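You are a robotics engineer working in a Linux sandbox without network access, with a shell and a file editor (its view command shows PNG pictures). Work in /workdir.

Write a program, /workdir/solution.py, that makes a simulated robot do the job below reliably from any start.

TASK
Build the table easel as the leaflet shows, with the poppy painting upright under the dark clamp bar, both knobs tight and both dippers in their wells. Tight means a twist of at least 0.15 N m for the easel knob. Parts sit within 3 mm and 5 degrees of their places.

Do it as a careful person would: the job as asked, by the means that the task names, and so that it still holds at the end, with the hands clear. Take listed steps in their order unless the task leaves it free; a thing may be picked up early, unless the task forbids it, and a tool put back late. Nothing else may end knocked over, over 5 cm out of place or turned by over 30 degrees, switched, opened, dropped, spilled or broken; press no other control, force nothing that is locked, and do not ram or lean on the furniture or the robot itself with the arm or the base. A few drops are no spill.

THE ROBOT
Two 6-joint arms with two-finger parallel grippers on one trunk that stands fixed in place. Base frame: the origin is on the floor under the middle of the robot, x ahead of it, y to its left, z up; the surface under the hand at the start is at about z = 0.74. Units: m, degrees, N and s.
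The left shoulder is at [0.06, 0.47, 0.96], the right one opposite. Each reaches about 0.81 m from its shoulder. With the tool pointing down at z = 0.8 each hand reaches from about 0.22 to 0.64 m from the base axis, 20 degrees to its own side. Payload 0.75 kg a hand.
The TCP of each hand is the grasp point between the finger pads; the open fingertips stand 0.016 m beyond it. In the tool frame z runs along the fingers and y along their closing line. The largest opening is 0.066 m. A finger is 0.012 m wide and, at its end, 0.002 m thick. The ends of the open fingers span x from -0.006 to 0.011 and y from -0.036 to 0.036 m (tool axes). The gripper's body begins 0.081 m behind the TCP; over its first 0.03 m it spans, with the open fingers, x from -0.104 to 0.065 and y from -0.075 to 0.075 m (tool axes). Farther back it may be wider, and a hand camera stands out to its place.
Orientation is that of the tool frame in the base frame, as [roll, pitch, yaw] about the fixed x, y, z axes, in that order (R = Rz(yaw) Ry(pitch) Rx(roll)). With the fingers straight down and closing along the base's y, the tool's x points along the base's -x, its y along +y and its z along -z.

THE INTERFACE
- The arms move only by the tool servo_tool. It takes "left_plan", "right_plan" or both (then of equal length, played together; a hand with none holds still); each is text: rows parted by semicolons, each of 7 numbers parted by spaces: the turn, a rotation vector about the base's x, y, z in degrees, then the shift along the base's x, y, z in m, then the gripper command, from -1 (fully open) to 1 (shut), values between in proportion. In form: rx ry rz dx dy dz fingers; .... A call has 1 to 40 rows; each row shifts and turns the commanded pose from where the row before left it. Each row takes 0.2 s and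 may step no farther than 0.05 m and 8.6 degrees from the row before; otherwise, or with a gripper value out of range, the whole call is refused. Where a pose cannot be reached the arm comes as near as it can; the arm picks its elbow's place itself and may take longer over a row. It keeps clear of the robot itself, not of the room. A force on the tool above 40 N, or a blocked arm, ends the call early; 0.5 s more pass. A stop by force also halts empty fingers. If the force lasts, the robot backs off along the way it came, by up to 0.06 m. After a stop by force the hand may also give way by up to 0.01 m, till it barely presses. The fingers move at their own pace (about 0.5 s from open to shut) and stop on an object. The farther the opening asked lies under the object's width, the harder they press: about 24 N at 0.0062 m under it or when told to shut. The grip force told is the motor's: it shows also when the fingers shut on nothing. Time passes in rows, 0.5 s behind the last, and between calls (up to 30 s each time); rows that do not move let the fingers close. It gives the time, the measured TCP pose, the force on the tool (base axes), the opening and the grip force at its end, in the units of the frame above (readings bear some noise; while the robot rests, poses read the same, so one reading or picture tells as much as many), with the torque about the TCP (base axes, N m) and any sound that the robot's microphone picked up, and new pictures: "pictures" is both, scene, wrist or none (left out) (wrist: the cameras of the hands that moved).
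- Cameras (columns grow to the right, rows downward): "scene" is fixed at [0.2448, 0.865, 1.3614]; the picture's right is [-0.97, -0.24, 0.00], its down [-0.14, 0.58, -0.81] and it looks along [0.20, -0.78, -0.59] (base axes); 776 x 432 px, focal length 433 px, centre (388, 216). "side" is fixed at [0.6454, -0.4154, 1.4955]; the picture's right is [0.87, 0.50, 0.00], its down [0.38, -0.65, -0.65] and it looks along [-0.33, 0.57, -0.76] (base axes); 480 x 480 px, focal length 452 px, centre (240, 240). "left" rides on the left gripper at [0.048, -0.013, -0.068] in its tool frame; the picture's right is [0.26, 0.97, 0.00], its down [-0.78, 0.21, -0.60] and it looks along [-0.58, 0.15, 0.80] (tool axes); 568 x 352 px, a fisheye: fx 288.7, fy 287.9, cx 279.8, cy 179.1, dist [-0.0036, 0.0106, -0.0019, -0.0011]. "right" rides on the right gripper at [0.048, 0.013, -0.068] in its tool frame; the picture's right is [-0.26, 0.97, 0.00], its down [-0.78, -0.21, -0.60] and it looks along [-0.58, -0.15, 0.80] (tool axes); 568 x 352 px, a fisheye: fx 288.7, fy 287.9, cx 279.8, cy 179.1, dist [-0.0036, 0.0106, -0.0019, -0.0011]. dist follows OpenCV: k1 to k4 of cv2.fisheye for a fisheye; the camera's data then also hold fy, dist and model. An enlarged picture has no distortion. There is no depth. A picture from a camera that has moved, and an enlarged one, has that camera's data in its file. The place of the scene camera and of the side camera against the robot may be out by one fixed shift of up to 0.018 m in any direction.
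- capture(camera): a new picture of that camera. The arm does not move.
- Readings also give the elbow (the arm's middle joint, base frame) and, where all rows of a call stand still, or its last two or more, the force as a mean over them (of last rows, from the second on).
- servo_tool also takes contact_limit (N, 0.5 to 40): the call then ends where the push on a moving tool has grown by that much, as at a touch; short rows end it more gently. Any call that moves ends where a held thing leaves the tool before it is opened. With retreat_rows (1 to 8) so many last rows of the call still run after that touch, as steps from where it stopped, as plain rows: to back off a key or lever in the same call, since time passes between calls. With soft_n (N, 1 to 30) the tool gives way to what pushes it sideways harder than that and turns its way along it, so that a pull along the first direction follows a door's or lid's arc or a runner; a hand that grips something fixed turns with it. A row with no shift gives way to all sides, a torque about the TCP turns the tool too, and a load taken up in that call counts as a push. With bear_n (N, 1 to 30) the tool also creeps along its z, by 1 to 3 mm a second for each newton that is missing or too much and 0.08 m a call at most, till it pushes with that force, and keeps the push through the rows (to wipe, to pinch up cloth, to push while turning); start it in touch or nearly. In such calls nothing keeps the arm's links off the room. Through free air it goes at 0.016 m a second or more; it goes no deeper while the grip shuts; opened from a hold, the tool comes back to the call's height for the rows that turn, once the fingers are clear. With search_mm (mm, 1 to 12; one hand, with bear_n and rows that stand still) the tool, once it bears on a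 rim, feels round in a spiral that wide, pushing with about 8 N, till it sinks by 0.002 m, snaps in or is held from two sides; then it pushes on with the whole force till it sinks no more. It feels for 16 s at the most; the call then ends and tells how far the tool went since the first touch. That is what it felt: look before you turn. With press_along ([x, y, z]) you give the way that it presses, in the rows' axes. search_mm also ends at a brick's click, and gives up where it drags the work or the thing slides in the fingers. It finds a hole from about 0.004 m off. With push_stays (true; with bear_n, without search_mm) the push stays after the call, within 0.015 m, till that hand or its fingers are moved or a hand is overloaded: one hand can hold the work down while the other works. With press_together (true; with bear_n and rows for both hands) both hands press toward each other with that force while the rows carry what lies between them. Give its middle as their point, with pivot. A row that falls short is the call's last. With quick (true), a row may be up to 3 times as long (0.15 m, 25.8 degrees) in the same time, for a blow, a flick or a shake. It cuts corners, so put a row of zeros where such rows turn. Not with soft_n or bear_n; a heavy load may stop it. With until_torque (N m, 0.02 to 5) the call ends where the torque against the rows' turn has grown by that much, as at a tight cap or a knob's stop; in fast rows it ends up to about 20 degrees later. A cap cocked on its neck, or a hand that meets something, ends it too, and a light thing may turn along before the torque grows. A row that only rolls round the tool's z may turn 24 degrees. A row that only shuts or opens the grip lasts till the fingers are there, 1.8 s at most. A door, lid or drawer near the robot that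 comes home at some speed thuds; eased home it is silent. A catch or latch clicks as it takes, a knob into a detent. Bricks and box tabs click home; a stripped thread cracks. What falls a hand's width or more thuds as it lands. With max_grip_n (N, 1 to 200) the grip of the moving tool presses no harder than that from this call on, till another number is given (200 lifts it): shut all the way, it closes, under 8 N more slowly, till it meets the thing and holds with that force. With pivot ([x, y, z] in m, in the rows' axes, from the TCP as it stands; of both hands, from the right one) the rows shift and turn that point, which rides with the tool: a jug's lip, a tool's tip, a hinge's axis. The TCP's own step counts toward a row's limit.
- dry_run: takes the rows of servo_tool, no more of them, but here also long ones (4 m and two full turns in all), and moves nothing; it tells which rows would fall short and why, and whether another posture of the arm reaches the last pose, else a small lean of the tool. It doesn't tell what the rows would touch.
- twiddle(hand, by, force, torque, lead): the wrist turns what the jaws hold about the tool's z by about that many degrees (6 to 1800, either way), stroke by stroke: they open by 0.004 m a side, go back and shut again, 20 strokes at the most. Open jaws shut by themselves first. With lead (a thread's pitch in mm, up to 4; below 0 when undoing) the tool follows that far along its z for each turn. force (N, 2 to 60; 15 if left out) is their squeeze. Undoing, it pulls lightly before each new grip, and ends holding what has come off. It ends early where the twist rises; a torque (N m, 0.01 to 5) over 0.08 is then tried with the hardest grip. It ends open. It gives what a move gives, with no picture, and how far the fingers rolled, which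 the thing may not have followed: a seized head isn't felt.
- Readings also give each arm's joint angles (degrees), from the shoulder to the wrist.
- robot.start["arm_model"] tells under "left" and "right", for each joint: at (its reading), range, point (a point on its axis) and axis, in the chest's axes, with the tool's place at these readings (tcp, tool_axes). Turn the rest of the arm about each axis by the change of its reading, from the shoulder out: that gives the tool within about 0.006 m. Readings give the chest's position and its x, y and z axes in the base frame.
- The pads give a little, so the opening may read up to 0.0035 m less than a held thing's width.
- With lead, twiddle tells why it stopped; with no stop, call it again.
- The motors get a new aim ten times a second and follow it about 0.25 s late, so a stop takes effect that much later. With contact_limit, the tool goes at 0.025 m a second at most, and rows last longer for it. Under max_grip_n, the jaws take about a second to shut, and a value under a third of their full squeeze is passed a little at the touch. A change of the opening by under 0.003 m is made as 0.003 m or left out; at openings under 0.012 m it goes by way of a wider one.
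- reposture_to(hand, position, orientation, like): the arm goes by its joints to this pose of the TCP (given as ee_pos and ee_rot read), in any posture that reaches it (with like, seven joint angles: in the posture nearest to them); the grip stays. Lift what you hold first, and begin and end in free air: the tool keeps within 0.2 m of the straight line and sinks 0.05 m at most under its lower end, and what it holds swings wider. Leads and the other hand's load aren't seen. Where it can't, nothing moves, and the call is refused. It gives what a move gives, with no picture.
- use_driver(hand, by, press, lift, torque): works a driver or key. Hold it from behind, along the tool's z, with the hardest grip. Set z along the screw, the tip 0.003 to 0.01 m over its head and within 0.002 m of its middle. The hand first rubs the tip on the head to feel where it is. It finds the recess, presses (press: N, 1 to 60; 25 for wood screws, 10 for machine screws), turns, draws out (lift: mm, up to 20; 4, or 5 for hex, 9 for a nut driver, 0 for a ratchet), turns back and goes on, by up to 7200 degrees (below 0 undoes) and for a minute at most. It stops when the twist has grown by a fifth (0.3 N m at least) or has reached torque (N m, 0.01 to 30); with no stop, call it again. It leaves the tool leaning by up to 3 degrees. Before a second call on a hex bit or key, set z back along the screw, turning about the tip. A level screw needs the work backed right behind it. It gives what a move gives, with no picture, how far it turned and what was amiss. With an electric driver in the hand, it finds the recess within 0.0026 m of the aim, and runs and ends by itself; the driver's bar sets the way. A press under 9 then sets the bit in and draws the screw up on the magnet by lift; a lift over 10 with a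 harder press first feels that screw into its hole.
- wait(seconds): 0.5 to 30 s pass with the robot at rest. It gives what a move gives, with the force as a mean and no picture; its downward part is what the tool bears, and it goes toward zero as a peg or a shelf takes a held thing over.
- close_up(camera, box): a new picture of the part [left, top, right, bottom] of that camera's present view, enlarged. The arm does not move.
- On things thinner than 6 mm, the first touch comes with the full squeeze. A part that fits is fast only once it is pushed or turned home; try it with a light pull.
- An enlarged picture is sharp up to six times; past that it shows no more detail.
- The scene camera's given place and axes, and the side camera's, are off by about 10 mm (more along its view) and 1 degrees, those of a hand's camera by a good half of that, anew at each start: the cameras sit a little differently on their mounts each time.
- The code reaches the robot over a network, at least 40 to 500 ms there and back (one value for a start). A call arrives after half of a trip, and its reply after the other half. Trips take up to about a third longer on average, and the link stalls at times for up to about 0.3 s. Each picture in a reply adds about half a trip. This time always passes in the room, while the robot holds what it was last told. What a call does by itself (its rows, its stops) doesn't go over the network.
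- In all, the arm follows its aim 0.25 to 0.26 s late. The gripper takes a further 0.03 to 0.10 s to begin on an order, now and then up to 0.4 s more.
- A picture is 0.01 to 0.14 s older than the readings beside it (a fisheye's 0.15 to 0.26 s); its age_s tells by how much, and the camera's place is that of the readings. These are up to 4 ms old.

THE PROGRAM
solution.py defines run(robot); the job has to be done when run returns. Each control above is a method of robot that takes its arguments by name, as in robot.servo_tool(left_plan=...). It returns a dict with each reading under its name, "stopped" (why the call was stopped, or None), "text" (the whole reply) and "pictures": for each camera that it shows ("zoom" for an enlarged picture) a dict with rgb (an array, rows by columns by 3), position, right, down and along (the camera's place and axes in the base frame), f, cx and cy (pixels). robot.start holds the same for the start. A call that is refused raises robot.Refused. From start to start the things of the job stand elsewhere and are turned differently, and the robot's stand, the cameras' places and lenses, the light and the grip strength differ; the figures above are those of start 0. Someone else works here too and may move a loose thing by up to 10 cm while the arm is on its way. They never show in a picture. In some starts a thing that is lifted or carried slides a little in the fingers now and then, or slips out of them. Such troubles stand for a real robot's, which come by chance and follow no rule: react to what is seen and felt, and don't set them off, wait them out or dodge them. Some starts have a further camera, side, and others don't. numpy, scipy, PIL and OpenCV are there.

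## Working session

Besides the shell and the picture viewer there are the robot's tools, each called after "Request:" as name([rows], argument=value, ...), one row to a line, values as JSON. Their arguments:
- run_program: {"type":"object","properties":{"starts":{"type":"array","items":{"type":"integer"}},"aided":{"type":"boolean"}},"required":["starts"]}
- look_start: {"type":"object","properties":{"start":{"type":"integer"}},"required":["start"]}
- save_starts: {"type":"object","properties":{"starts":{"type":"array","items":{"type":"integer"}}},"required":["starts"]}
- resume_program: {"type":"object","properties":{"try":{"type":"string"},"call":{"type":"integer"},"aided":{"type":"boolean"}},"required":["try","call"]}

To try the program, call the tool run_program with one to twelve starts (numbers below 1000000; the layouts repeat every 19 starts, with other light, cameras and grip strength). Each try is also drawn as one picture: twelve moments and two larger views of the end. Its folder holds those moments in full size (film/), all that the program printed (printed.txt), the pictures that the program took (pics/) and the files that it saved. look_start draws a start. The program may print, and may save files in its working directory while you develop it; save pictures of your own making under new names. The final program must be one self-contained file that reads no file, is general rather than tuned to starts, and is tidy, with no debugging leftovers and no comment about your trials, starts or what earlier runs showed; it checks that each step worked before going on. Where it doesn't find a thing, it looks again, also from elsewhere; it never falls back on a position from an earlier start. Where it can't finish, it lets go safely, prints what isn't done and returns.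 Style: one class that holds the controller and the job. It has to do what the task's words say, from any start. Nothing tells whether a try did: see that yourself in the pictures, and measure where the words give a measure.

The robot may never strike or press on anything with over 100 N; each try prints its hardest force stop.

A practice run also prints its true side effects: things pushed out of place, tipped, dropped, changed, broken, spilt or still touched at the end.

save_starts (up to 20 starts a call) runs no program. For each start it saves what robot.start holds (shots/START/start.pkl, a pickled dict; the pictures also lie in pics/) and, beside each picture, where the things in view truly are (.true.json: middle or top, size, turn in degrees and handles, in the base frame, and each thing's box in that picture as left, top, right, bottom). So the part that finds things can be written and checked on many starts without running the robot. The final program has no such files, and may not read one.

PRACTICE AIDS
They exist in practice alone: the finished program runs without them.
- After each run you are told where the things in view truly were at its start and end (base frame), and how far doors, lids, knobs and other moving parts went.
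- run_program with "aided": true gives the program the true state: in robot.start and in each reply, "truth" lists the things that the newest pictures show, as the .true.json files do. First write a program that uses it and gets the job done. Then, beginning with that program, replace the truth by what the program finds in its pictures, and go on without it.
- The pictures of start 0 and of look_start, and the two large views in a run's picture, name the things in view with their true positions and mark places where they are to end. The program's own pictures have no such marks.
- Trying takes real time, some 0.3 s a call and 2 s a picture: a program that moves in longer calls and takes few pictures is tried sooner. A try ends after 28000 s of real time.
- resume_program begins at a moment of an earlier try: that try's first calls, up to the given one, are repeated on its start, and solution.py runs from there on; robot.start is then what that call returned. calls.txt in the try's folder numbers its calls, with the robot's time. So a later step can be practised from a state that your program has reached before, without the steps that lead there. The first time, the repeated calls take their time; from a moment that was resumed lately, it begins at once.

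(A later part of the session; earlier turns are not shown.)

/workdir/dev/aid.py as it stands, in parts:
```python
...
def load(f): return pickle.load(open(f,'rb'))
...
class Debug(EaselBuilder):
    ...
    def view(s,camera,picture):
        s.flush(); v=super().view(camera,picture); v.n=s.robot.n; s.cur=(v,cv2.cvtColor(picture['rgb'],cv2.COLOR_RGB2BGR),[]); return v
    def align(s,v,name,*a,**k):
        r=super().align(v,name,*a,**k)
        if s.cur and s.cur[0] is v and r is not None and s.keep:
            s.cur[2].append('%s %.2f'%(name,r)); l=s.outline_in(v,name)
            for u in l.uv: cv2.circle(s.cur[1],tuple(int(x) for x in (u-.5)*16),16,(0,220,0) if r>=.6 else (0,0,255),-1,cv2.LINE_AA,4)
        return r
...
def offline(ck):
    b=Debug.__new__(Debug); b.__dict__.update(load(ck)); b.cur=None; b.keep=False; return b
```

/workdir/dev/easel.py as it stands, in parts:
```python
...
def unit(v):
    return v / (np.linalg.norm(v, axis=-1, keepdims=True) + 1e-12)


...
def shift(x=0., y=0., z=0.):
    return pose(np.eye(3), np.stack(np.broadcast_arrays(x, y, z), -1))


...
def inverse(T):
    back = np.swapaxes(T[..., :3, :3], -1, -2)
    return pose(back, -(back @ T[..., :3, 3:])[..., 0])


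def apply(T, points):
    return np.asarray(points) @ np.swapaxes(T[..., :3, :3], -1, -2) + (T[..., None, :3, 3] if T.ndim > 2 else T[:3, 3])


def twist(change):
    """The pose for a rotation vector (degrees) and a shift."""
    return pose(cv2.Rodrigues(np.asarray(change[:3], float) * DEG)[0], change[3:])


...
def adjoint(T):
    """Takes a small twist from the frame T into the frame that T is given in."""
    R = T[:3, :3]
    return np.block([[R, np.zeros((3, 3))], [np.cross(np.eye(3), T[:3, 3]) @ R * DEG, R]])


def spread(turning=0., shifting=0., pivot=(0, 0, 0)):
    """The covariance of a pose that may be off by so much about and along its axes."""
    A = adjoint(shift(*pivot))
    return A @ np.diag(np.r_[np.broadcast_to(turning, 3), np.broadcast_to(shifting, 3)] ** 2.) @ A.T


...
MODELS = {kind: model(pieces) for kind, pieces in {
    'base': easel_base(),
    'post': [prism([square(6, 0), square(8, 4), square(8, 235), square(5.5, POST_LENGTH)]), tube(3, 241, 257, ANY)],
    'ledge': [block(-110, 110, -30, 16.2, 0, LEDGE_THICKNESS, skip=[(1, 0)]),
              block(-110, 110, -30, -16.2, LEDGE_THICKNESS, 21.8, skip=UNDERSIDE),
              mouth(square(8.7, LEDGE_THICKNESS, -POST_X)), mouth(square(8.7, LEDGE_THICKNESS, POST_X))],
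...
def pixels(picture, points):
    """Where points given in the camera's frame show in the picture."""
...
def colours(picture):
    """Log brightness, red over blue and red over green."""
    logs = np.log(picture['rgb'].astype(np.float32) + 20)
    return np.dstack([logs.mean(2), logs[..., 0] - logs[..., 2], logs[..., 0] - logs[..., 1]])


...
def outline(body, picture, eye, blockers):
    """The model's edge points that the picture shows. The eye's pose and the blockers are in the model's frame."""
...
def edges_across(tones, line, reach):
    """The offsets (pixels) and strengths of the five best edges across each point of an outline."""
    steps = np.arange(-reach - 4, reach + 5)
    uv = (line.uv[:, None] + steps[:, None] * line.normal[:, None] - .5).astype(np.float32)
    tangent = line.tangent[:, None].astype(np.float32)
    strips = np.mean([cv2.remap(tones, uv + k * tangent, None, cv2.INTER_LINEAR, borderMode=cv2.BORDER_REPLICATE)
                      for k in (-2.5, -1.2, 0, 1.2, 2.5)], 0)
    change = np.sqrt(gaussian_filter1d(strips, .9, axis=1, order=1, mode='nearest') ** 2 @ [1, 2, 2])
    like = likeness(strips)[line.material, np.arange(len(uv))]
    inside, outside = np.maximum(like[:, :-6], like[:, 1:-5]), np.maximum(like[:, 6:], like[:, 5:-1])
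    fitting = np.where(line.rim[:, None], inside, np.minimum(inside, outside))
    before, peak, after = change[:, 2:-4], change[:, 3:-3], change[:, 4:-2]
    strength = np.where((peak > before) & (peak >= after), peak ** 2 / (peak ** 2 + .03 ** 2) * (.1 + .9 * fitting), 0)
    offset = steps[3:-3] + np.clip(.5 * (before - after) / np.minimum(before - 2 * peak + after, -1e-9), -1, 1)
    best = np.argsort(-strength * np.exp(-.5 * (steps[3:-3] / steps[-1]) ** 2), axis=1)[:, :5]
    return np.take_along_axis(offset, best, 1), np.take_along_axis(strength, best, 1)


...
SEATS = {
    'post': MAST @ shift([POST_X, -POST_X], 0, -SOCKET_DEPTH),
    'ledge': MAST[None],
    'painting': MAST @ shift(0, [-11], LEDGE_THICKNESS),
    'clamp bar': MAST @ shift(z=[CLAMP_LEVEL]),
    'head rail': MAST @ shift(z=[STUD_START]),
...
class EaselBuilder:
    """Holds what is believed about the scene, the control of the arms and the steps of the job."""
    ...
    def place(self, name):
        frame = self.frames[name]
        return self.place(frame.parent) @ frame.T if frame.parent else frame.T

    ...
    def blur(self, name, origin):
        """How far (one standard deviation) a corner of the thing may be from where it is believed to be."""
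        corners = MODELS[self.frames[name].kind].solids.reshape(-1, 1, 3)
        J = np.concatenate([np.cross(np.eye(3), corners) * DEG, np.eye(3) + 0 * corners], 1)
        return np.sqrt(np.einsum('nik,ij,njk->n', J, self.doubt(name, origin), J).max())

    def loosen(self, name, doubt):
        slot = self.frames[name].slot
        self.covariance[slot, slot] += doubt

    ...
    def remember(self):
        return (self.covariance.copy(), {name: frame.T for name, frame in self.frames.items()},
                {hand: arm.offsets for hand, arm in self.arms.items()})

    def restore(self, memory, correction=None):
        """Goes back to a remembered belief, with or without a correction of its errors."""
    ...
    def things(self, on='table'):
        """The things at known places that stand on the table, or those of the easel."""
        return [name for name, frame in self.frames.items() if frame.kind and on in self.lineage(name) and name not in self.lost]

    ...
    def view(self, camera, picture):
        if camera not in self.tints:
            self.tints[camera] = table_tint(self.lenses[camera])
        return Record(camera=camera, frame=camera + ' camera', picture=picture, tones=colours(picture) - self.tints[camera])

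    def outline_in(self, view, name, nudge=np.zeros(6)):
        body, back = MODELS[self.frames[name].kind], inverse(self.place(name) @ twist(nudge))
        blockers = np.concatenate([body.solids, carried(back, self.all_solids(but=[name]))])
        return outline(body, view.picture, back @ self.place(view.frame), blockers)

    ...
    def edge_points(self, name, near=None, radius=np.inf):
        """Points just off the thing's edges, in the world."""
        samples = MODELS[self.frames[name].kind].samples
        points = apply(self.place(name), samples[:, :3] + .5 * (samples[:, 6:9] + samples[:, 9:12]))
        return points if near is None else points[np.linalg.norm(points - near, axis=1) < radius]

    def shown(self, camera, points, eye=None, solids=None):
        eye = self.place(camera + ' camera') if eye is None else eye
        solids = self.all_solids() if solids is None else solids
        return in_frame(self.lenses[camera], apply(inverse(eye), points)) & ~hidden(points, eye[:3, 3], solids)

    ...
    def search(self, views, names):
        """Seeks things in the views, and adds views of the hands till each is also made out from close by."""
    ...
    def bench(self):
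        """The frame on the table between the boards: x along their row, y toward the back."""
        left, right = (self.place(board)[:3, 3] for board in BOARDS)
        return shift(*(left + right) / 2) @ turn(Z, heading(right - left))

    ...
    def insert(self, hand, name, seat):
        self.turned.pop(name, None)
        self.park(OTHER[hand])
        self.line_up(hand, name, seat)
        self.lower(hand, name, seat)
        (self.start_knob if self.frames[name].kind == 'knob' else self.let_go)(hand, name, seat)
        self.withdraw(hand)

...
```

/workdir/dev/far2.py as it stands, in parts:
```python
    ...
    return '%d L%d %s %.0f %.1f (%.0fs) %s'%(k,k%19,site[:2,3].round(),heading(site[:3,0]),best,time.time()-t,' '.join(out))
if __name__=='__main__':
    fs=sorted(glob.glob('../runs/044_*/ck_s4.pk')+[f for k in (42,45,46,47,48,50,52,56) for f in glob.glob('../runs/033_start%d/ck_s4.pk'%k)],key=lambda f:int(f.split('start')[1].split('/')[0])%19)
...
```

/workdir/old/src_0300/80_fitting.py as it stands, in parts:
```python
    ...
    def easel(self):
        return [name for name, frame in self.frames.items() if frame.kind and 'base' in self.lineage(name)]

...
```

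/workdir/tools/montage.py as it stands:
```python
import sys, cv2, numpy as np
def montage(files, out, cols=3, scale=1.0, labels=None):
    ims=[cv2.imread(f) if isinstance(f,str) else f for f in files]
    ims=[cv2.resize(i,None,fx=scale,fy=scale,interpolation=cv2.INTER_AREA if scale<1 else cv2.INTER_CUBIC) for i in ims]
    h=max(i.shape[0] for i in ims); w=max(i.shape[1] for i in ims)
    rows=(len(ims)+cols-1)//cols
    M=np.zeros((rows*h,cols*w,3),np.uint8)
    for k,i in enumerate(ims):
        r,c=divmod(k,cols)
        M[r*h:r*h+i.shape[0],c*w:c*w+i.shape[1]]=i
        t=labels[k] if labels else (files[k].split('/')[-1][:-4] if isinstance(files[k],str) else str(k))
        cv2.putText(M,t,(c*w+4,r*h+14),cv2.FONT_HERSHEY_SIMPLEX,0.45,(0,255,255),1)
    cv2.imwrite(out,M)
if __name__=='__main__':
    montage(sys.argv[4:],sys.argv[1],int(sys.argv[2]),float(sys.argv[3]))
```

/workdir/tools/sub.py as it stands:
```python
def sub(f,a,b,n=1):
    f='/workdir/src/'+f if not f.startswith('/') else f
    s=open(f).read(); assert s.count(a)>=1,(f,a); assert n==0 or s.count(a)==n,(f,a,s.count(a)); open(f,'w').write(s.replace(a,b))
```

```bash
cd /workdir; ls runs/057_start117/pics | tail -4; cat runs/057_start117/pics/$(ls runs/057_start117/pics | grep zoom.json | tail -1); echo; cat runs/057_start117/pics/003_left.json; grep -n "edges_across\|pull_onto_edges" src/*.py dev/aid.py | cut -c1-150; grep "== s1[0-5]" runs/057_start115/log.txt; ls runs/057_start115/pics | grep -E "^(109[0-9])"
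```

```text
928_zoom.json
928_zoom.png
930_zoom.json
930_zoom.png
{"position": [0.7473, -0.5809, 1.4049], "right": [0.8589, 0.5121, 0.0], "down": [0.341, -0.5719, -0.746], "along": [-0.3821, 0.6408, -0.6659], "f": 1925.7, "cx": -363.2, "cy": 462.7, "age_s": 0.083}
{"position": [0.2689, 0.149, 1.1167], "right": [-0.2559, 0.9667, 0.0103], "down": [0.7799, 0.2, 0.5931], "along": [0.5712, 0.1598, -0.8051], "f": 288.7, "cx": 279.8, "cy": 179.1, "fy": 287.9, "dist": [-0.0036, 0.0106, -0.0019, -0.0011], "model": "fisheye", "age_s": 0.258}src/30_vision.py:78:def edges_across(tones, line, reach):
src/30_vision.py:104:def pull_onto_edges(slopes, scale, offset, strength, guess, tries, widths):
src/50_belief.py:158:            found = edges_across(view.tones, line, int(np.clip(reach * np.median(line.scale), 4, 120)))
src/50_belief.py:160:            guess, rest, fits = pull_onto_edges(slopes, line.scale, *found, guess, tries, widths)
src/70_handling.py:21:            offset, strength = edges_across(view.tones, line, 4)
src/70_handling.py:30:        offset, strength = edges_across(view.tones, arm.marks, 30)
src/70_handling.py:32:        slide, rest, fits = pull_onto_edges(arm.marks.slopes @ root, arm.marks.scale, offset, strength, tries[0], tries, np.geom
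dev/aid.py:36:        off,st=edges_across(v.tones,l,4); hit=(st*np.exp(-.5*(off/np.maximum(.25*l.scale,.8)[:,None])**2)).max(1)>.2
== s10 call 539 t=953 cpu=159
== s11 call 590 t=1030 cpu=161
== s12 call 760 t=1371 cpu=164
== s13 call 918 t=1691 cpu=168
== s14 call 981 t=1792 cpu=170
== s15 call 1098 t=1973 cpu=176
1091_right.json
1091_right.png
1093_zoom.json
1093_zoom.png
1095_zoom.json
1095_zoom.png
1097_zoom.json
1097_zoom.png
1099_zoom.json
1099_zoom.png
```

```bash
cd /workdir; python3 - <<'E'
import sys; sys.path.insert(0,'tools')
from sub import sub
sub('30_vision.py','''def edges_across(tones, line, reach):
    """The offsets (pixels) and strengths of the five best edges across each point of an outline."""
''','''def grain(tones):
    """How strong the false edges are that a picture's noise makes, times the brightness there."""
    smooth = cv2.blur(tones, (1, 6))[::4]
    return np.percentile(np.sqrt(gaussian_filter1d(smooth, .9, axis=1, order=1) ** 2 @ [1, 2, 2]) * np.exp(smooth[..., 0]), 50)


GRAIN = 0


def edges_across(view, line, reach):
    """The offsets (pixels) and strengths of the five best edges across each point of an outline."""
''')
sub('30_vision.py',"cv2.remap(tones, uv + k * tangent,","cv2.remap(view.tones, uv + k * tangent,")
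sub('30_vision.py',"    strength = np.where((peak > before) & (peak >= after), peak ** 2 / (peak ** 2 + .03 ** 2) * (.1 + .9 * fitting), 0)\n",
"    faint = .03 ** 2 + (GRAIN * view.grain * np.exp(-strips[:, 3:-3, 0])) ** 2\n    strength = np.where((peak > before) & (peak >= after), peak ** 2 / (peak ** 2 + faint) * (.1 + .9 * fitting), 0)\n")
sub('50_belief.py',"edges_across(view.tones,","edges_across(view,")
sub('50_belief.py',"        return Record(camera=camera, frame=camera + ' camera', picture=picture, tones=colours(picture) - self.tints[camera])",
"        tones = colours(picture) - self.tints[camera]\n        return Record(camera=camera, frame=camera + ' camera', picture=picture, tones=tones, grain=grain(tones))")
sub('70_handling.py',"edges_across(view.tones, line, 4)","edges_across(view, line, 4)")
sub('70_handling.py',"edges_across(view.tones, arm.marks, 30)","edges_across(view, arm.marks, 30)")
E
sed -i 's/edges_across(v.tones,l,4)/edges_across(v,l,4)/' dev/aid.py; tools/build.sh
cat > dev/bench.py <<'E'
from aid import *
import easel,json,re
from multiprocessing import Pool
KS=[0,2,3.5,5]
def lastview(b,d):
    f=glob.glob('%s/v%04d_*.jpg'%(d,b.calls))
    if not f: return
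    cam=f[0].split('_')[-1][:-4]; p=glob.glob('%s/pics/%03d_*.png'%(d,b.calls+1))
    if not p: return
    pic=json.load(open(p[0][:-3]+'json')); pic['rgb']=cv2.imread(p[0])[...,::-1].copy()
    return EaselBuilder.view(b,cam,pic)
def one(f):
    b=offline(f); v=lastview(b,os.path.dirname(f)); out=[]
    if v is None: return out
    rng=np.random.default_rng(1); mem=b.remember()
    for n in b.things('base'):
        k=b.frames[n].kind
        if k=='base' or len(b.outline_in(v,n).uv)<20: continue
        pts=b.edge_points(n); uv=lambda: pixels(v.picture,apply(inverse(b.place(v.frame)@inverse(b.place(n))),pts0))
        pts0=apply(inverse(b.place(n)),pts[b.shown(v.camera,pts)]); uv=lambda: pixels(v.picture,apply(inverse(b.place(v.frame))@b.place(n),pts0))
        if len(pts0)<5: continue
        uv0=uv(); sc=np.median(b.outline_in(v,n).scale)
        mid=shift(*MODELS[k].middle); A=adjoint(mid); D=A@spread(4,5)@A.T
        ray=unit(apply(inverse(b.place(n)),b.place(v.frame)[:3,3])-MODELS[k].middle)
        far=unit(np.cross(ray,np.eye(3)[np.argmax(np.ptp(MODELS[k].solids,axis=(0,1)))]+.01))*35*rng.choice([-1,1]); near=rng.multivariate_normal(np.zeros(6),D)
        row=[]
        for K in KS:
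            easel.GRAIN=K; b.random=np.random.default_rng(0)
            b.restore(mem); b.loosen(n,spread(.3,.5)); t=b.align(v,n,0) or 0
            b.restore(mem); b.frames[n].T=b.frames[n].T@shift(*far); b.loosen(n,D); fp=b.align(v,n,0) or 0; e1=np.median(np.linalg.norm(uv()-uv0,axis=1))/sc
            b.restore(mem); b.frames[n].T=b.frames[n].T@twist(near); b.loosen(n,D); r=b.align(v,n,0) or 0; e=np.median(np.linalg.norm(uv()-uv0,axis=1))/sc
            row.append([t,fp if e1>4 else 0,r,e])
        b.restore(mem); out.append((k,v.grain,np.array(row),f,n))
    return out
if __name__=='__main__':
    fs=[f for f in sorted(glob.glob('../runs/057_*/ck_s*.pk')) if int(re.search(r'ck_s(\d+)',f)[1]) in (8,10,11,12,13,14,15)]
    R=sum(Pool(2).map(one,fs),[]); pickle.dump(R,open('/tmp/bench.pk','wb'))
    print('grain',np.percentile([r[1] for r in R],[5,50,95]))
    for k in SEATS:
        M=np.array([r[2] for r in R if r[0]==k]); print(k,len(M))
        for i,K in enumerate(KS):
            t,fp,r,e=M[:,i].T
            print('  K',K,'true p10/50 %.2f %.2f  >=.6 %.2f | false p50/90 %.2f %.2f >=.6 %.2f >=.7 %.2f | right %.2f right&ok %.2f wrong&ok %.2f'%(*np.percentile(t,[10,50]),(t>=.6).mean(),*np.percentile(fp,[50,90]),(fp>=.6).mean(),(fp>=.7).mean(),(e<2.5).mean(),((e<2.5)&(r>=.7)).mean(),((e>=2.5)&(r>=.7)).mean()))
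E
cd dev; time python3 bench.py
```

```text
grain [0.48 0.68 1.23]
post 26
  K 0 true p10/50 0.00 0.10  >=.6 0.00 | false p50/90 0.22 0.46 >=.6 0.00 >=.7 0.00 | right 0.04 right&ok 0.00 wrong&ok 0.00
  K 2 true p10/50 0.00 0.08  >=.6 0.00 | false p50/90 0.17 0.35 >=.6 0.00 >=.7 0.00 | right 0.04 right&ok 0.00 wrong&ok 0.00
  K 3.5 true p10/50 0.00 0.06  >=.6 0.00 | false p50/90 0.15 0.34 >=.6 0.00 >=.7 0.00 | right 0.04 right&ok 0.00 wrong&ok 0.00
  K 5 true p10/50 0.00 0.06  >=.6 0.00 | false p50/90 0.12 0.28 >=.6 0.00 >=.7 0.00 | right 0.04 right&ok 0.00 wrong&ok 0.00
ledge 23
  K 0 true p10/50 0.00 0.14  >=.6 0.00 | false p50/90 0.11 0.32 >=.6 0.00 >=.7 0.00 | right 0.09 right&ok 0.00 wrong&ok 0.00
  K 2 true p10/50 0.00 0.11  >=.6 0.00 | false p50/90 0.10 0.27 >=.6 0.00 >=.7 0.00 | right 0.09 right&ok 0.00 wrong&ok 0.00
  K 3.5 true p10/50 0.00 0.11  >=.6 0.00 | false p50/90 0.11 0.25 >=.6 0.00 >=.7 0.00 | right 0.09 right&ok 0.00 wrong&ok 0.00
  K 5 true p10/50 0.00 0.08  >=.6 0.00 | false p50/90 0.10 0.22 >=.6 0.00 >=.7 0.00 | right 0.09 right&ok 0.00 wrong&ok 0.00
painting 12
  K 0 true p10/50 0.11 0.21  >=.6 0.00 | false p50/90 0.27 0.51 >=.6 0.00 >=.7 0.00 | right 0.00 right&ok 0.00 wrong&ok 0.00
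  K 2 true p10/50 0.08 0.17  >=.6 0.00 | false p50/90 0.22 0.46 >=.6 0.00 >=.7 0.00 | right 0.00 right&ok 0.00 wrong&ok 0.00
  K 3.5 true p10/50 0.05 0.14  >=.6 0.00 | false p50/90 0.22 0.39 >=.6 0.00 >=.7 0.00 | right 0.00 right&ok 0.00 wrong&ok 0.00
  K 5 true p10/50 0.03 0.11  >=.6 0.00 | false p50/90 0.24 0.36 >=.6 0.00 >=.7 0.00 | right 0.00 right&ok 0.00 wrong&ok 0.00
clamp bar 15
  K 0 true p10/50 0.00 0.07  >=.6 0.00 | false p50/90 0.04 0.21 >=.6 0.00 >=.7 0.00 | right 0.20 right&ok 0.00 wrong&ok 0.00
  K 2 true p10/50 0.00 0.05  >=.6 0.00 | false p50/90 0.05 0.20 >=.6 0.00 >=.7 0.00 | right 0.33 right&ok 0.00 wrong&ok 0.00
  K 3.5 true p10/50 0.00 0.02  >=.6 0.00 | false p50/90 0.04 0.14 >=.6 0.00 >=.7 0.00 | right 0.33 right&ok 0.00 wrong&ok 0.00
  K 5 true p10/50 0.00 0.01  >=.6 0.00 | false p50/90 0.04 0.15 >=.6 0.00 >=.7 0.00 | right 0.40 right&ok 0.00 wrong&ok 0.00
head rail 9
  K 0 true p10/50 0.02 0.07  >=.6 0.00 | false p50/90 0.15 0.37 >=.6 0.11 >=.7 0.00 | right 0.11 right&ok 0.00 wrong&ok 0.00
  K 2 true p10/50 0.02 0.08  >=.6 0.00 | false p50/90 0.10 0.30 >=.6 0.00 >=.7 0.00 | right 0.00 right&ok 0.00 wrong&ok 0.00
  K 3.5 true p10/50 0.02 0.04  >=.6 0.00 | false p50/90 0.06 0.33 >=.6 0.00 >=.7 0.00 | right 0.00 right&ok 0.00 wrong&ok 0.00
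  K 5 true p10/50 0.02 0.04  >=.6 0.00 | false p50/90 0.06 0.27 >=.6 0.00 >=.7 0.00 | right 0.00 right&ok 0.00 wrong&ok 0.00
knob 11
  K 0 true p10/50 0.00 0.07  >=.6 0.00 | false p50/90 0.12 0.34 >=.6 0.09 >=.7 0.00 | right 0.09 right&ok 0.00 wrong&ok 0.00
  K 2 true p10/50 0.00 0.07  >=.6 0.00 | false p50/90 0.12 0.43 >=.6 0.00 >=.7 0.00 | right 0.00 right&ok 0.00 wrong&ok 0.00
  K 3.5 true p10/50 0.00 0.04  >=.6 0.00 | false p50/90 0.08 0.30 >=.6 0.00 >=.7 0.00 | right 0.00 right&ok 0.00 wrong&ok 0.00
  K 5 true p10/50 0.00 0.02  >=.6 0.00 | false p50/90 0.08 0.35 >=.6 0.00 >=.7 0.00 | right 0.00 right&ok 0.00 wrong&ok 0.00
dipper 10
  K 0 true p10/50 0.12 0.25  >=.6 0.00 | false p50/90 0.29 0.50 >=.6 0.00 >=.7 0.00 | right 0.00 right&ok 0.00 wrong&ok 0.00
  K 2 true p10/50 0.09 0.17  >=.6 0.00 | false p50/90 0.27 0.41 >=.6 0.00 >=.7 0.00 | right 0.00 right&ok 0.00 wrong&ok 0.00
  K 3.5 true p10/50 0.09 0.20  >=.6 0.00 | false p50/90 0.23 0.41 >=.6 0.00 >=.7 0.00 | right 0.00 right&ok 0.00 wrong&ok 0.00
  K 5 true p10/50 0.03 0.16  >=.6 0.00 | false p50/90 0.19 0.39 >=.6 0.00 >=.7 0.00 | right 0.00 right&ok 0.00 wrong&ok 0.00
real	0m10.174s
user	0m19.453s
sys	0m0.171s
```

```bash
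cd /workdir/runs/057_start115; tail -5 calls.txt | cut -c1-150; ls v109*; head -8 calls.txt | cut -c1-120; ls v00[01]* pics/00* pics/01*png| tr '\n' ' '; ls v05[34]* pics/5[34]*png | tr '\n' ' '
```

```text
1095 1968.6 s servo_tool
1096 1971.6 s servo_tool
1097 1972.8 s wait
1098 1972.9 s close_up
1099 1978.2 s servo_tool
v1090_right.jpg
v1098_left.jpg
1 1.0 s servo_tool
2 2.2 s wait
3 2.3 s capture
4 3.7 s servo_tool
5 4.9 s wait
6 5.0 s capture
7 6.4 s servo_tool
8 7.5 s wait
pics/000_left.json pics/000_left.png pics/000_right.json pics/000_right.png pics/000_scene.json pics/000_scene.png pics/000_side.json pics/000_side.png pics/003_left.json pics/003_left.png pics/006_left.json pics/006_left.png pics/010_left.png pics/016_right.png v0003_left.jpg v0006_left.jpg v0009_left.jpg v0014_right.jpg v0017_right.jpg pics/532_left.png pics/537_left.png pics/543_left.png pics/548_left.png v0531_left.jpg v0539_right.jpg v0544_left.jpg v0547_left.jpg 
```

```bash
cd /workdir/dev; python3 - <<'E'
s=open('bench.py').read()
s=s.replace("p=glob.glob('%s/pics/%03d_*.png'%(d,b.calls+1))","cs=[int(l.split()[0]) for l in open(d+'/calls.txt') if 'capture' in l or 'close_up' in l]; ps=sorted((p for p in glob.glob(d+'/pics/*.png') if '/000_' not in p),key=lambda p:int(p.split('/')[-1].split('_')[0])); assert len(cs)==len(ps),(len(cs),len(ps)); p=[ps[cs.index(b.calls)]]")
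open('bench.py','w').write(s)
E
time python3 bench.py 2>&1 | tail -40
```

```text
grain [0.56 0.95 1.28]
post 74
  K 0 true p10/50 0.77 0.89  >=.6 0.99 | false p50/90 0.26 0.48 >=.6 0.04 >=.7 0.00 | right 0.59 right&ok 0.55 wrong&ok 0.08
  K 2 true p10/50 0.76 0.89  >=.6 0.99 | false p50/90 0.23 0.47 >=.6 0.01 >=.7 0.00 | right 0.62 right&ok 0.57 wrong&ok 0.07
  K 3.5 true p10/50 0.73 0.88  >=.6 0.99 | false p50/90 0.24 0.43 >=.6 0.00 >=.7 0.00 | right 0.61 right&ok 0.53 wrong&ok 0.04
  K 5 true p10/50 0.73 0.87  >=.6 0.99 | false p50/90 0.22 0.41 >=.6 0.00 >=.7 0.00 | right 0.59 right&ok 0.51 wrong&ok 0.04
ledge 76
  K 0 true p10/50 0.81 0.92  >=.6 0.99 | false p50/90 0.35 0.57 >=.6 0.09 >=.7 0.04 | right 0.82 right&ok 0.79 wrong&ok 0.14
  K 2 true p10/50 0.80 0.92  >=.6 0.99 | false p50/90 0.35 0.60 >=.6 0.11 >=.7 0.03 | right 0.83 right&ok 0.82 wrong&ok 0.11
  K 3.5 true p10/50 0.77 0.91  >=.6 0.99 | false p50/90 0.34 0.55 >=.6 0.07 >=.7 0.03 | right 0.84 right&ok 0.80 wrong&ok 0.12
  K 5 true p10/50 0.76 0.90  >=.6 0.99 | false p50/90 0.31 0.54 >=.6 0.05 >=.7 0.01 | right 0.84 right&ok 0.79 wrong&ok 0.12
painting 37
  K 0 true p10/50 0.72 0.95  >=.6 0.97 | false p50/90 0.50 0.64 >=.6 0.22 >=.7 0.05 | right 0.14 right&ok 0.14 wrong&ok 0.57
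  K 2 true p10/50 0.67 0.94  >=.6 0.97 | false p50/90 0.49 0.63 >=.6 0.16 >=.7 0.05 | right 0.14 right&ok 0.14 wrong&ok 0.65
  K 3.5 true p10/50 0.66 0.94  >=.6 0.95 | false p50/90 0.46 0.63 >=.6 0.14 >=.7 0.05 | right 0.19 right&ok 0.16 wrong&ok 0.57
  K 5 true p10/50 0.73 0.94  >=.6 0.97 | false p50/90 0.44 0.59 >=.6 0.11 >=.7 0.05 | right 0.16 right&ok 0.16 wrong&ok 0.57
clamp bar 49
  K 0 true p10/50 0.86 0.94  >=.6 1.00 | false p50/90 0.24 0.61 >=.6 0.10 >=.7 0.10 | right 0.92 right&ok 0.92 wrong&ok 0.04
  K 2 true p10/50 0.84 0.93  >=.6 1.00 | false p50/90 0.24 0.60 >=.6 0.10 >=.7 0.10 | right 0.94 right&ok 0.94 wrong&ok 0.02
  K 3.5 true p10/50 0.80 0.91  >=.6 1.00 | false p50/90 0.20 0.56 >=.6 0.10 >=.7 0.08 | right 0.96 right&ok 0.96 wrong&ok 0.00
  K 5 true p10/50 0.77 0.90  >=.6 0.96 | false p50/90 0.23 0.55 >=.6 0.10 >=.7 0.08 | right 0.96 right&ok 0.94 wrong&ok 0.00
head rail 36
  K 0 true p10/50 0.85 0.94  >=.6 1.00 | false p50/90 0.19 0.62 >=.6 0.14 >=.7 0.00 | right 0.61 right&ok 0.58 wrong&ok 0.19
  K 2 true p10/50 0.85 0.94  >=.6 1.00 | false p50/90 0.19 0.62 >=.6 0.17 >=.7 0.00 | right 0.61 right&ok 0.58 wrong&ok 0.17
  K 3.5 true p10/50 0.85 0.94  >=.6 1.00 | false p50/90 0.19 0.56 >=.6 0.08 >=.7 0.03 | right 0.56 right&ok 0.53 wrong&ok 0.14
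  K 5 true p10/50 0.82 0.94  >=.6 1.00 | false p50/90 0.18 0.52 >=.6 0.03 >=.7 0.03 | right 0.56 right&ok 0.53 wrong&ok 0.11
knob 34
  K 0 true p10/50 0.81 0.90  >=.6 1.00 | false p50/90 0.13 0.41 >=.6 0.06 >=.7 0.00 | right 0.88 right&ok 0.88 wrong&ok 0.00
  K 2 true p10/50 0.81 0.90  >=.6 1.00 | false p50/90 0.09 0.41 >=.6 0.00 >=.7 0.00 | right 0.91 right&ok 0.88 wrong&ok 0.00
  K 3.5 true p10/50 0.81 0.89  >=.6 1.00 | false p50/90 0.09 0.34 >=.6 0.00 >=.7 0.00 | right 0.91 right&ok 0.91 wrong&ok 0.00
  K 5 true p10/50 0.78 0.89  >=.6 1.00 | false p50/90 0.09 0.38 >=.6 0.00 >=.7 0.00 | right 0.94 right&ok 0.94 wrong&ok 0.00
dipper 28
  K 0 true p10/50 0.86 0.90  >=.6 1.00 | false p50/90 0.40 0.60 >=.6 0.11 >=.7 0.00 | right 0.79 right&ok 0.79 wrong&ok 0.11
  K 2 true p10/50 0.86 0.90  >=.6 1.00 | false p50/90 0.32 0.50 >=.6 0.04 >=.7 0.00 | right 0.82 right&ok 0.82 wrong&ok 0.11
  K 3.5 true p10/50 0.86 0.90  >=.6 1.00 | false p50/90 0.29 0.46 >=.6 0.00 >=.7 0.00 | right 0.82 right&ok 0.82 wrong&ok 0.11
  K 5 true p10/50 0.84 0.90  >=.6 1.00 | false p50/90 0.26 0.42 >=.6 0.00 >=.7 0.00 | right 0.82 right&ok 0.82 wrong&ok 0.11
real	0m33.039s
user	1m3.256s
sys	0m0.320s
```

```bash
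cd /workdir; ls; wc -l src/*; cat tools/build.sh; cat src/30_vision.py
```

```text
dev
old
pics
runs
shots
solution.py
src
src_bak_041
src_bak_050
src_bak_053
start0
tools
view
   167 src/10_geometry.py
   178 src/20_shapes.py
   225 src/30_vision.py
    71 src/35_parts.py
    54 src/40_head.py
   185 src/50_belief.py
    78 src/55_looking.py
   138 src/57_finding.py
   186 src/60_motion.py
   228 src/65_planning.py
   127 src/67_survey.py
   200 src/70_handling.py
   248 src/80_fitting.py
   163 src/90_job.py
  2248 total
#!/bin/bash
cat /workdir/src/[0-9]*.py > /workdir/dev/easel.py
# ---------------------------------------------------------------- pictures

def camera_pose(picture):
    return pose(np.c_[picture['right'], picture['down'], picture['along']], np.multiply(picture['position'], 1000))


def pixels(picture, points):
    """Where points given in the camera's frame show in the picture."""
    if picture.get('model') == 'fisheye':
        radius = np.hypot(points[..., :1], points[..., 1:2]) + 1e-9
        angle = np.arctan2(radius, points[..., 2:])
        bent = angle * np.polyval([*picture['dist'][::-1], 1], angle ** 2)
        return points[..., :2] * bent / radius * [picture['f'], picture['fy']] + [picture['cx'], picture['cy']]
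    return points[..., :2] / np.maximum(points[..., 2:], 1e-3) * picture['f'] + [picture['cx'], picture['cy']]


def in_frame(picture, points, border=4):
    uv = pixels(picture, points)
    return (points[..., 2] > 10) & np.all((uv > border) & (uv < np.subtract(picture['rgb'].shape[1::-1], border)), -1)


def colours(picture):
    """Log brightness, red over blue and red over green."""
    logs = np.log(picture['rgb'].astype(np.float32) + 20)
    return np.dstack([logs.mean(2), logs[..., 0] - logs[..., 2], logs[..., 0] - logs[..., 1]])


def table_tint(picture):
    """The colour cast of the pale surfaces, which is mostly that of the table."""
    tones = colours(picture)[::3, ::3].reshape(-1, 3)
    tones = tones[picture['rgb'][::3, ::3].max(2).ravel() < 250]
    pale = tones[tones[:, 0] > np.percentile(tones[:, 0], 90) - .25]
    return np.float32([0, *np.median(pale[:, 1:], 0)])


def ramp(value, zero, one):
    return np.clip((value - zero) / (one - zero), 0, 1)


def likeness(tones):
    """How much the tones look like each material."""
    light, warmth = tones[..., 0], tones[..., 1]
    return np.stack([np.ones_like(light), ramp(warmth, .06, .22), ramp(warmth, 0, -.08),
                     ramp(light, 5, 4.5) * ramp(warmth, .25, .12)])


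def outline(body, picture, eye, blockers):
    """The model's edge points that the picture shows. The eye's pose and the blockers are in the model's frame."""
    points, along, m, n, bevel, material = np.split(body.samples, [3, 6, 9, 12, 13], 1)
    ray = unit(eye[:3, 3] - points)
    least, most = np.sort([(m * ray).sum(1), (n * ray).sum(1)], 0)
    outward = unit(np.cross(along, ray))
    outward *= np.where((outward * (m + n)).sum(1, keepdims=True) < 0, -1, 1)
    rim = (least <= 0)[:, None]
    rows = np.c_[points + bevel * (np.where(rim, outward, unit(m + n)) - m - n), points + .4 * unit(m + n),
                 along, outward, rim, material]
    rows = rows[(most > .02) & (rim[:, 0] | (least > .12)) & (np.abs((along * ray).sum(1)) < .97)]
    for radius, z0, z1, material in body.tubes:
        distance = np.hypot(*eye[:2, 3])
        if distance > max(2 * radius, .2 * abs(eye[2, 3])):
            sides = turn(Z, heading(eye[:3, 3]) + np.array([1, -1]) * np.arccos(radius / distance) / DEG)[:, :3, 0]
            rows = np.r_[rows, [np.r_[radius * side + z * Z, (radius + .4) * side + z * Z, Z, side, 1, material]
                                for side, z in product(sides, np.linspace(z0 + 1, z1 - 1, 6))]]
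    rows = rows[in_frame(picture, apply(inverse(eye), rows[:, :3]))]
    if len(rows):
        rows = rows[~hidden(rows[:, 3:6], eye[:3, 3], blockers)]
    seen = apply(inverse(eye), rows[:, :3])
    uv = pixels(picture, seen)
    slope = np.stack([(pixels(picture, seen + .01 * axis) - uv) / .01 for axis in eye[:3, :3]], 2)
    tangent = unit(np.einsum('nij,nj->ni', slope, rows[:, 6:9]))
    normal = tangent[:, ::-1] * [1, -1]
    normal *= np.where(np.einsum('ni,nij,nj->n', normal, slope, rows[:, 9:12]) < 0, -1, 1)[:, None]
    gradient = np.einsum('ni,nij->nj', normal, slope)
    return Record(uv=uv, tangent=tangent, normal=normal, scale=np.linalg.norm(gradient, axis=1), rim=rows[:, 12] > 0,
                  material=rows[:, 13].astype(int), slopes=np.c_[np.cross(rows[:, :3], gradient) * DEG, gradient])


def grain(tones):
    """How strong the false edges are that a picture's noise makes, times the brightness there."""
    smooth = cv2.blur(tones, (1, 6))[::4]
    return np.percentile(np.sqrt(gaussian_filter1d(smooth, .9, axis=1, order=1) ** 2 @ [1, 2, 2]) * np.exp(smooth[..., 0]), 50)


GRAIN = 0


def edges_across(view, line, reach):
    """The offsets (pixels) and strengths of the five best edges across each point of an outline."""
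    steps = np.arange(-reach - 4, reach + 5)
    uv = (line.uv[:, None] + steps[:, None] * line.normal[:, None] - .5).astype(np.float32)
    tangent = line.tangent[:, None].astype(np.float32)
    strips = np.mean([cv2.remap(view.tones, uv + k * tangent, None, cv2.INTER_LINEAR, borderMode=cv2.BORDER_REPLICATE)
                      for k in (-2.5, -1.2, 0, 1.2, 2.5)], 0)
    change = np.sqrt(gaussian_filter1d(strips, .9, axis=1, order=1, mode='nearest') ** 2 @ [1, 2, 2])
    like = likeness(strips)[line.material, np.arange(len(uv))]
    inside, outside = np.maximum(like[:, :-6], like[:, 1:-5]), np.maximum(like[:, 6:], like[:, 5:-1])
    fitting = np.where(line.rim[:, None], inside, np.minimum(inside, outside))
    before, peak, after = change[:, 2:-4], change[:, 3:-3], change[:, 4:-2]
    faint = .03 ** 2 + (GRAIN * view.grain * np.exp(-strips[:, 3:-3, 0])) ** 2
    strength = np.where((peak > before) & (peak >= after), peak ** 2 / (peak ** 2 + faint) * (.1 + .9 * fitting), 0)
    offset = steps[3:-3] + np.clip(.5 * (before - after) / np.minimum(before - 2 * peak + after, -1e-9), -1, 1)
    best = np.argsort(-strength * np.exp(-.5 * (steps[3:-3] / steps[-1]) ** 2), axis=1)[:, :5]
    return np.take_along_axis(offset, best, 1), np.take_along_axis(strength, best, 1)


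def contrast(tones, line, moves, margin):
    """For each shift of a thing, how much lighter the picture is just outside its outline than just inside."""
    def light(side):
        uv = line.uv + (moves @ line.slopes[:, 3:].T + side * margin * line.scale)[..., None] * line.normal
        return cv2.remap(tones[..., 0], np.float32(uv - .5), None, cv2.INTER_LINEAR, borderMode=cv2.BORDER_REPLICATE)
    return np.clip(light(1) - light(-1), -1, 1) @ line.rim


def pull_onto_edges(slopes, scale, offset, strength, guess, tries, widths):
    """Moves each try (in standard deviations, from the guess) onto the edges and gives the best."""
    noise = ((.4 * scale) ** 2 + .6) * max(1, len(scale) / 40)
    for width in widths:
        miss = offset - ((tries - guess) @ slopes.T)[..., None]
        weight = strength * np.exp(-.5 * (miss / np.maximum(width * scale, .8)[:, None]) ** 2)
        total = weight.sum(2) + .15
        stiffness = (slopes.T * (weight.sum(2) / total / noise)[:, None]) @ slopes + np.eye(6)
        pull = ((weight * miss).sum(2) / total / noise) @ slopes - tries
        tries = tries + np.linalg.solve(stiffness, pull[..., None])[..., 0]
    best = np.argmax(np.log(total).sum(1) - (tries ** 2).sum(1))
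    return tries[best], np.linalg.inv(stiffness[best]), weight[best].max(1) > .2


# ---------------------------------------------------------------- recognising things

PALE, TEAL = [-.1, .32, .14], [-.48, -.2, -.12]
FIELD, CELL, COARSE = np.array([[200, -620], [800, 620]]), 3, 4
BOARDS = {'left board': 1, 'right board': -1}


def look(tone, vary=.25, rests=([0, 0, 0],), marks=(), marks_vary=(.4, .1, .06)):
    """Tone is that of the top faces, against the table. Rests are the turns in which the thing lies still.
    A mark is a point, its normal and its tone; marks tell apart poses that have the same outline."""
    return Record(tone=tone, vary=[vary, .13, .07], rests=turned(rests), marks_vary=marks_vary,
                  marks=np.reshape([np.concatenate(mark) for mark in marks], (-1, 9)))


GRASS, SKY, CANVAS, BRASS, PLASTIC, STEEL = np.array(
    [[-.7, .29, -.07], [-.33, -.22, -.13], [-.35, .15, .05], [-.9, .75, .22], [-1.1, -.08, -.02], [-.4, -.03, 0]])
LOOKS = {
    'base': look(PALE),
    'left board': look(TEAL),
    'right board': look(TEAL),
    'painting': look([.1, .03, .01], rests=[[0, 0, 0], [0, 180, 0]], marks=[mark for x in (-80, -60, 60, 80) for mark in (
        ([x, -2, 12], -Y, GRASS), ([x, -2, 138], -Y, SKY), ([x, 2, 90], Y, CANVAS))]),
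    'ledge': look(PALE),
    'clamp bar': look([-.73, .35, .22], rests=[[0, 0, 0], [-12.3, 0, 0]]),
    'post': look(PALE, rests=[[90, 0, 0]], marks=[([0, 1, z], Y, BRASS) for z in (246, 250, 254)], marks_vary=(.5, .35, .15)),
    'head rail': look(PALE),
    'dipper': look([-.8, -.1, -.05], .6),
    'knob': look(PLASTIC, .35, rests=[[0, 0, 0], [90, 0, 0]], marks=[
        mark for side in (X, Y, -X, -Y) for mark in ((6 * side + 18 * Z, Z, PLASTIC), (6 * side, -Z, STEEL))]),
}


def edge_distances(tones):
    """For each of eight directions, the distance (quarter pixels) to the nearest edge that faces that way."""
    smooth = cv2.GaussianBlur(tones * np.float32([1, 1.4, 1.4]), (0, 0), .8)
    slopes = np.array([cv2.Sobel(smooth, cv2.CV_32F, *order) for order in ((1, 0), (0, 1))]) / 8
    dx, dy = np.take_along_axis(slopes, np.argmax((slopes ** 2).sum(0), 2)[None, :, :, None], 3)[..., 0]
    edges = cv2.Canny(np.int16(1000 * dx), np.int16(1000 * dy), 22, 40, L2gradient=True) > 0
    facing = np.arctan2(dy, dx) / DEG
    apart = [cv2.distanceTransform(np.uint8(~edges | (np.abs(wrap(2 * facing - 45 * k)) > 42)), cv2.DIST_L2, 3) for k in range(8)]
    return np.uint8(np.minimum(4 * np.array(apart), 255))


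def covered(picture, eye, solids):
    """Which coarse pixels of the picture the solids cover."""
    rows, columns = np.mgrid[:picture['rgb'].shape[0]:COARSE, :picture['rgb'].shape[1]:COARSE] + COARSE / 2
    plane = np.c_[columns.ravel() - picture['cx'], rows.ravel() - picture['cy']] / picture['f']
    radius = np.linalg.norm(plane, axis=1, keepdims=True)
    angle = radius if picture.get('model') == 'fisheye' else np.arctan(radius)
    far = apply(eye, 4000 * np.c_[unit(plane) * np.sin(angle), np.cos(angle)])
    mask = np.zeros(len(far), bool)
    for solid in solids:
        offsets = solid - eye[:3, 3]
        axis = unit(offsets.mean(0))
        near = np.flatnonzero((far - eye[:3, 3]) @ axis > 4000 * (unit(offsets) @ axis).min() - 1)
        if len(near):
            mask[near] |= hidden(far[near], eye[:3, 3], solid[None])
    return cv2.dilate(np.uint8(mask.reshape(rows.shape)), np.ones((2, 2))) > 0


def agreement(view, kind, poses, tolerance, count):
    """For each pose, over about count points: the summed fit and the summed weight of the colours, and with a
    tolerance also of the edges and the marks. A point that something else covers counts little, and as a poor fit."""
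    samples, looks, picture = MODELS[kind].samples, LOOKS[kind], view.picture
    samples = samples[np.linspace(0, len(samples) - 1, min(count, len(samples))).astype(int)]
    points, along, m, n, _, material = np.split(samples, [3, 6, 9, 12, 13], 1)
    T = np.float32(inverse(view.eye) @ poses)
    eyes, size = inverse(T)[:, None, :3, 3], np.array(picture['rgb'].shape[1::-1])

    def total(uv, facing, fit):
        column, row = np.moveaxis(np.clip(uv, 0, size - 1).astype(int), -1, 0)
        weight = facing & (uv[..., 0] > 2) & (uv[..., 1] > 2) & (column < size[0] - 2) & (row < size[1] - 2)
        taken = view.taken[row // COARSE, column // COARSE]
        return [(weight * np.where(taken, .04, fit(row, column))).sum(1), (weight * np.where(taken, .2, 1)).sum(1)]

    def tone_fit(spots, normals, tones, vary):
        return total(pixels(picture, apply(T, spots)), (unit(eyes - spots) * normals).sum(-1) > .2,
                     lambda *at: np.exp(-.5 * (((view.tones[at] - tones - view.level * X) / vary) ** 2).sum(-1)))

    upper = ((m - n) @ looks.rests[0, 2, :3] >= 0)[:, None]
    face, side = np.where(upper, m, n), np.where(upper, n, m)
    shade = np.clip(1 - poses[:, 2, :3] @ face.T, 0, 1)[..., None]
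    tones = np.where((material == WOOD) & (kind in BOARDS), PALE, looks.tone) - .55 * shade * X
    sums = tone_fit(points - 3.5 * side, face, tones, looks.vary * (1 + .6 * shade))
    if tolerance:
        uv, rays = pixels(picture, apply(T, points)), eyes - points
        direction = np.round(heading(pixels(picture, apply(T, points + along)) - uv) / 22.5 + 4).astype(int) % 8
        slack = 4 * np.maximum(tolerance * picture['f'] / np.linalg.norm(rays, axis=-1), 1.3)
        sums += total(uv, np.maximum((rays * m).sum(-1), (rays * n).sum(-1)) > 0,
                      lambda *at: np.exp(-.5 * (view.distances[(direction, *at)] / slack) ** 2))
        sums += tone_fit(*np.split(looks.marks, 3, 1), looks.marks_vary)
    return np.array(sums)


def merged(sums):
    """One score, from 0 to 1, for the sums of agreement."""
    colour, *rest = sums[::2] / (sums[1::2] + np.array([2, 4, .5])[:len(sums) // 2, None])
    return np.sqrt(colour) * rest[0] * np.where(sums[5] > 0, .7 + .4 * rest[1], 1) if rest else colour
```

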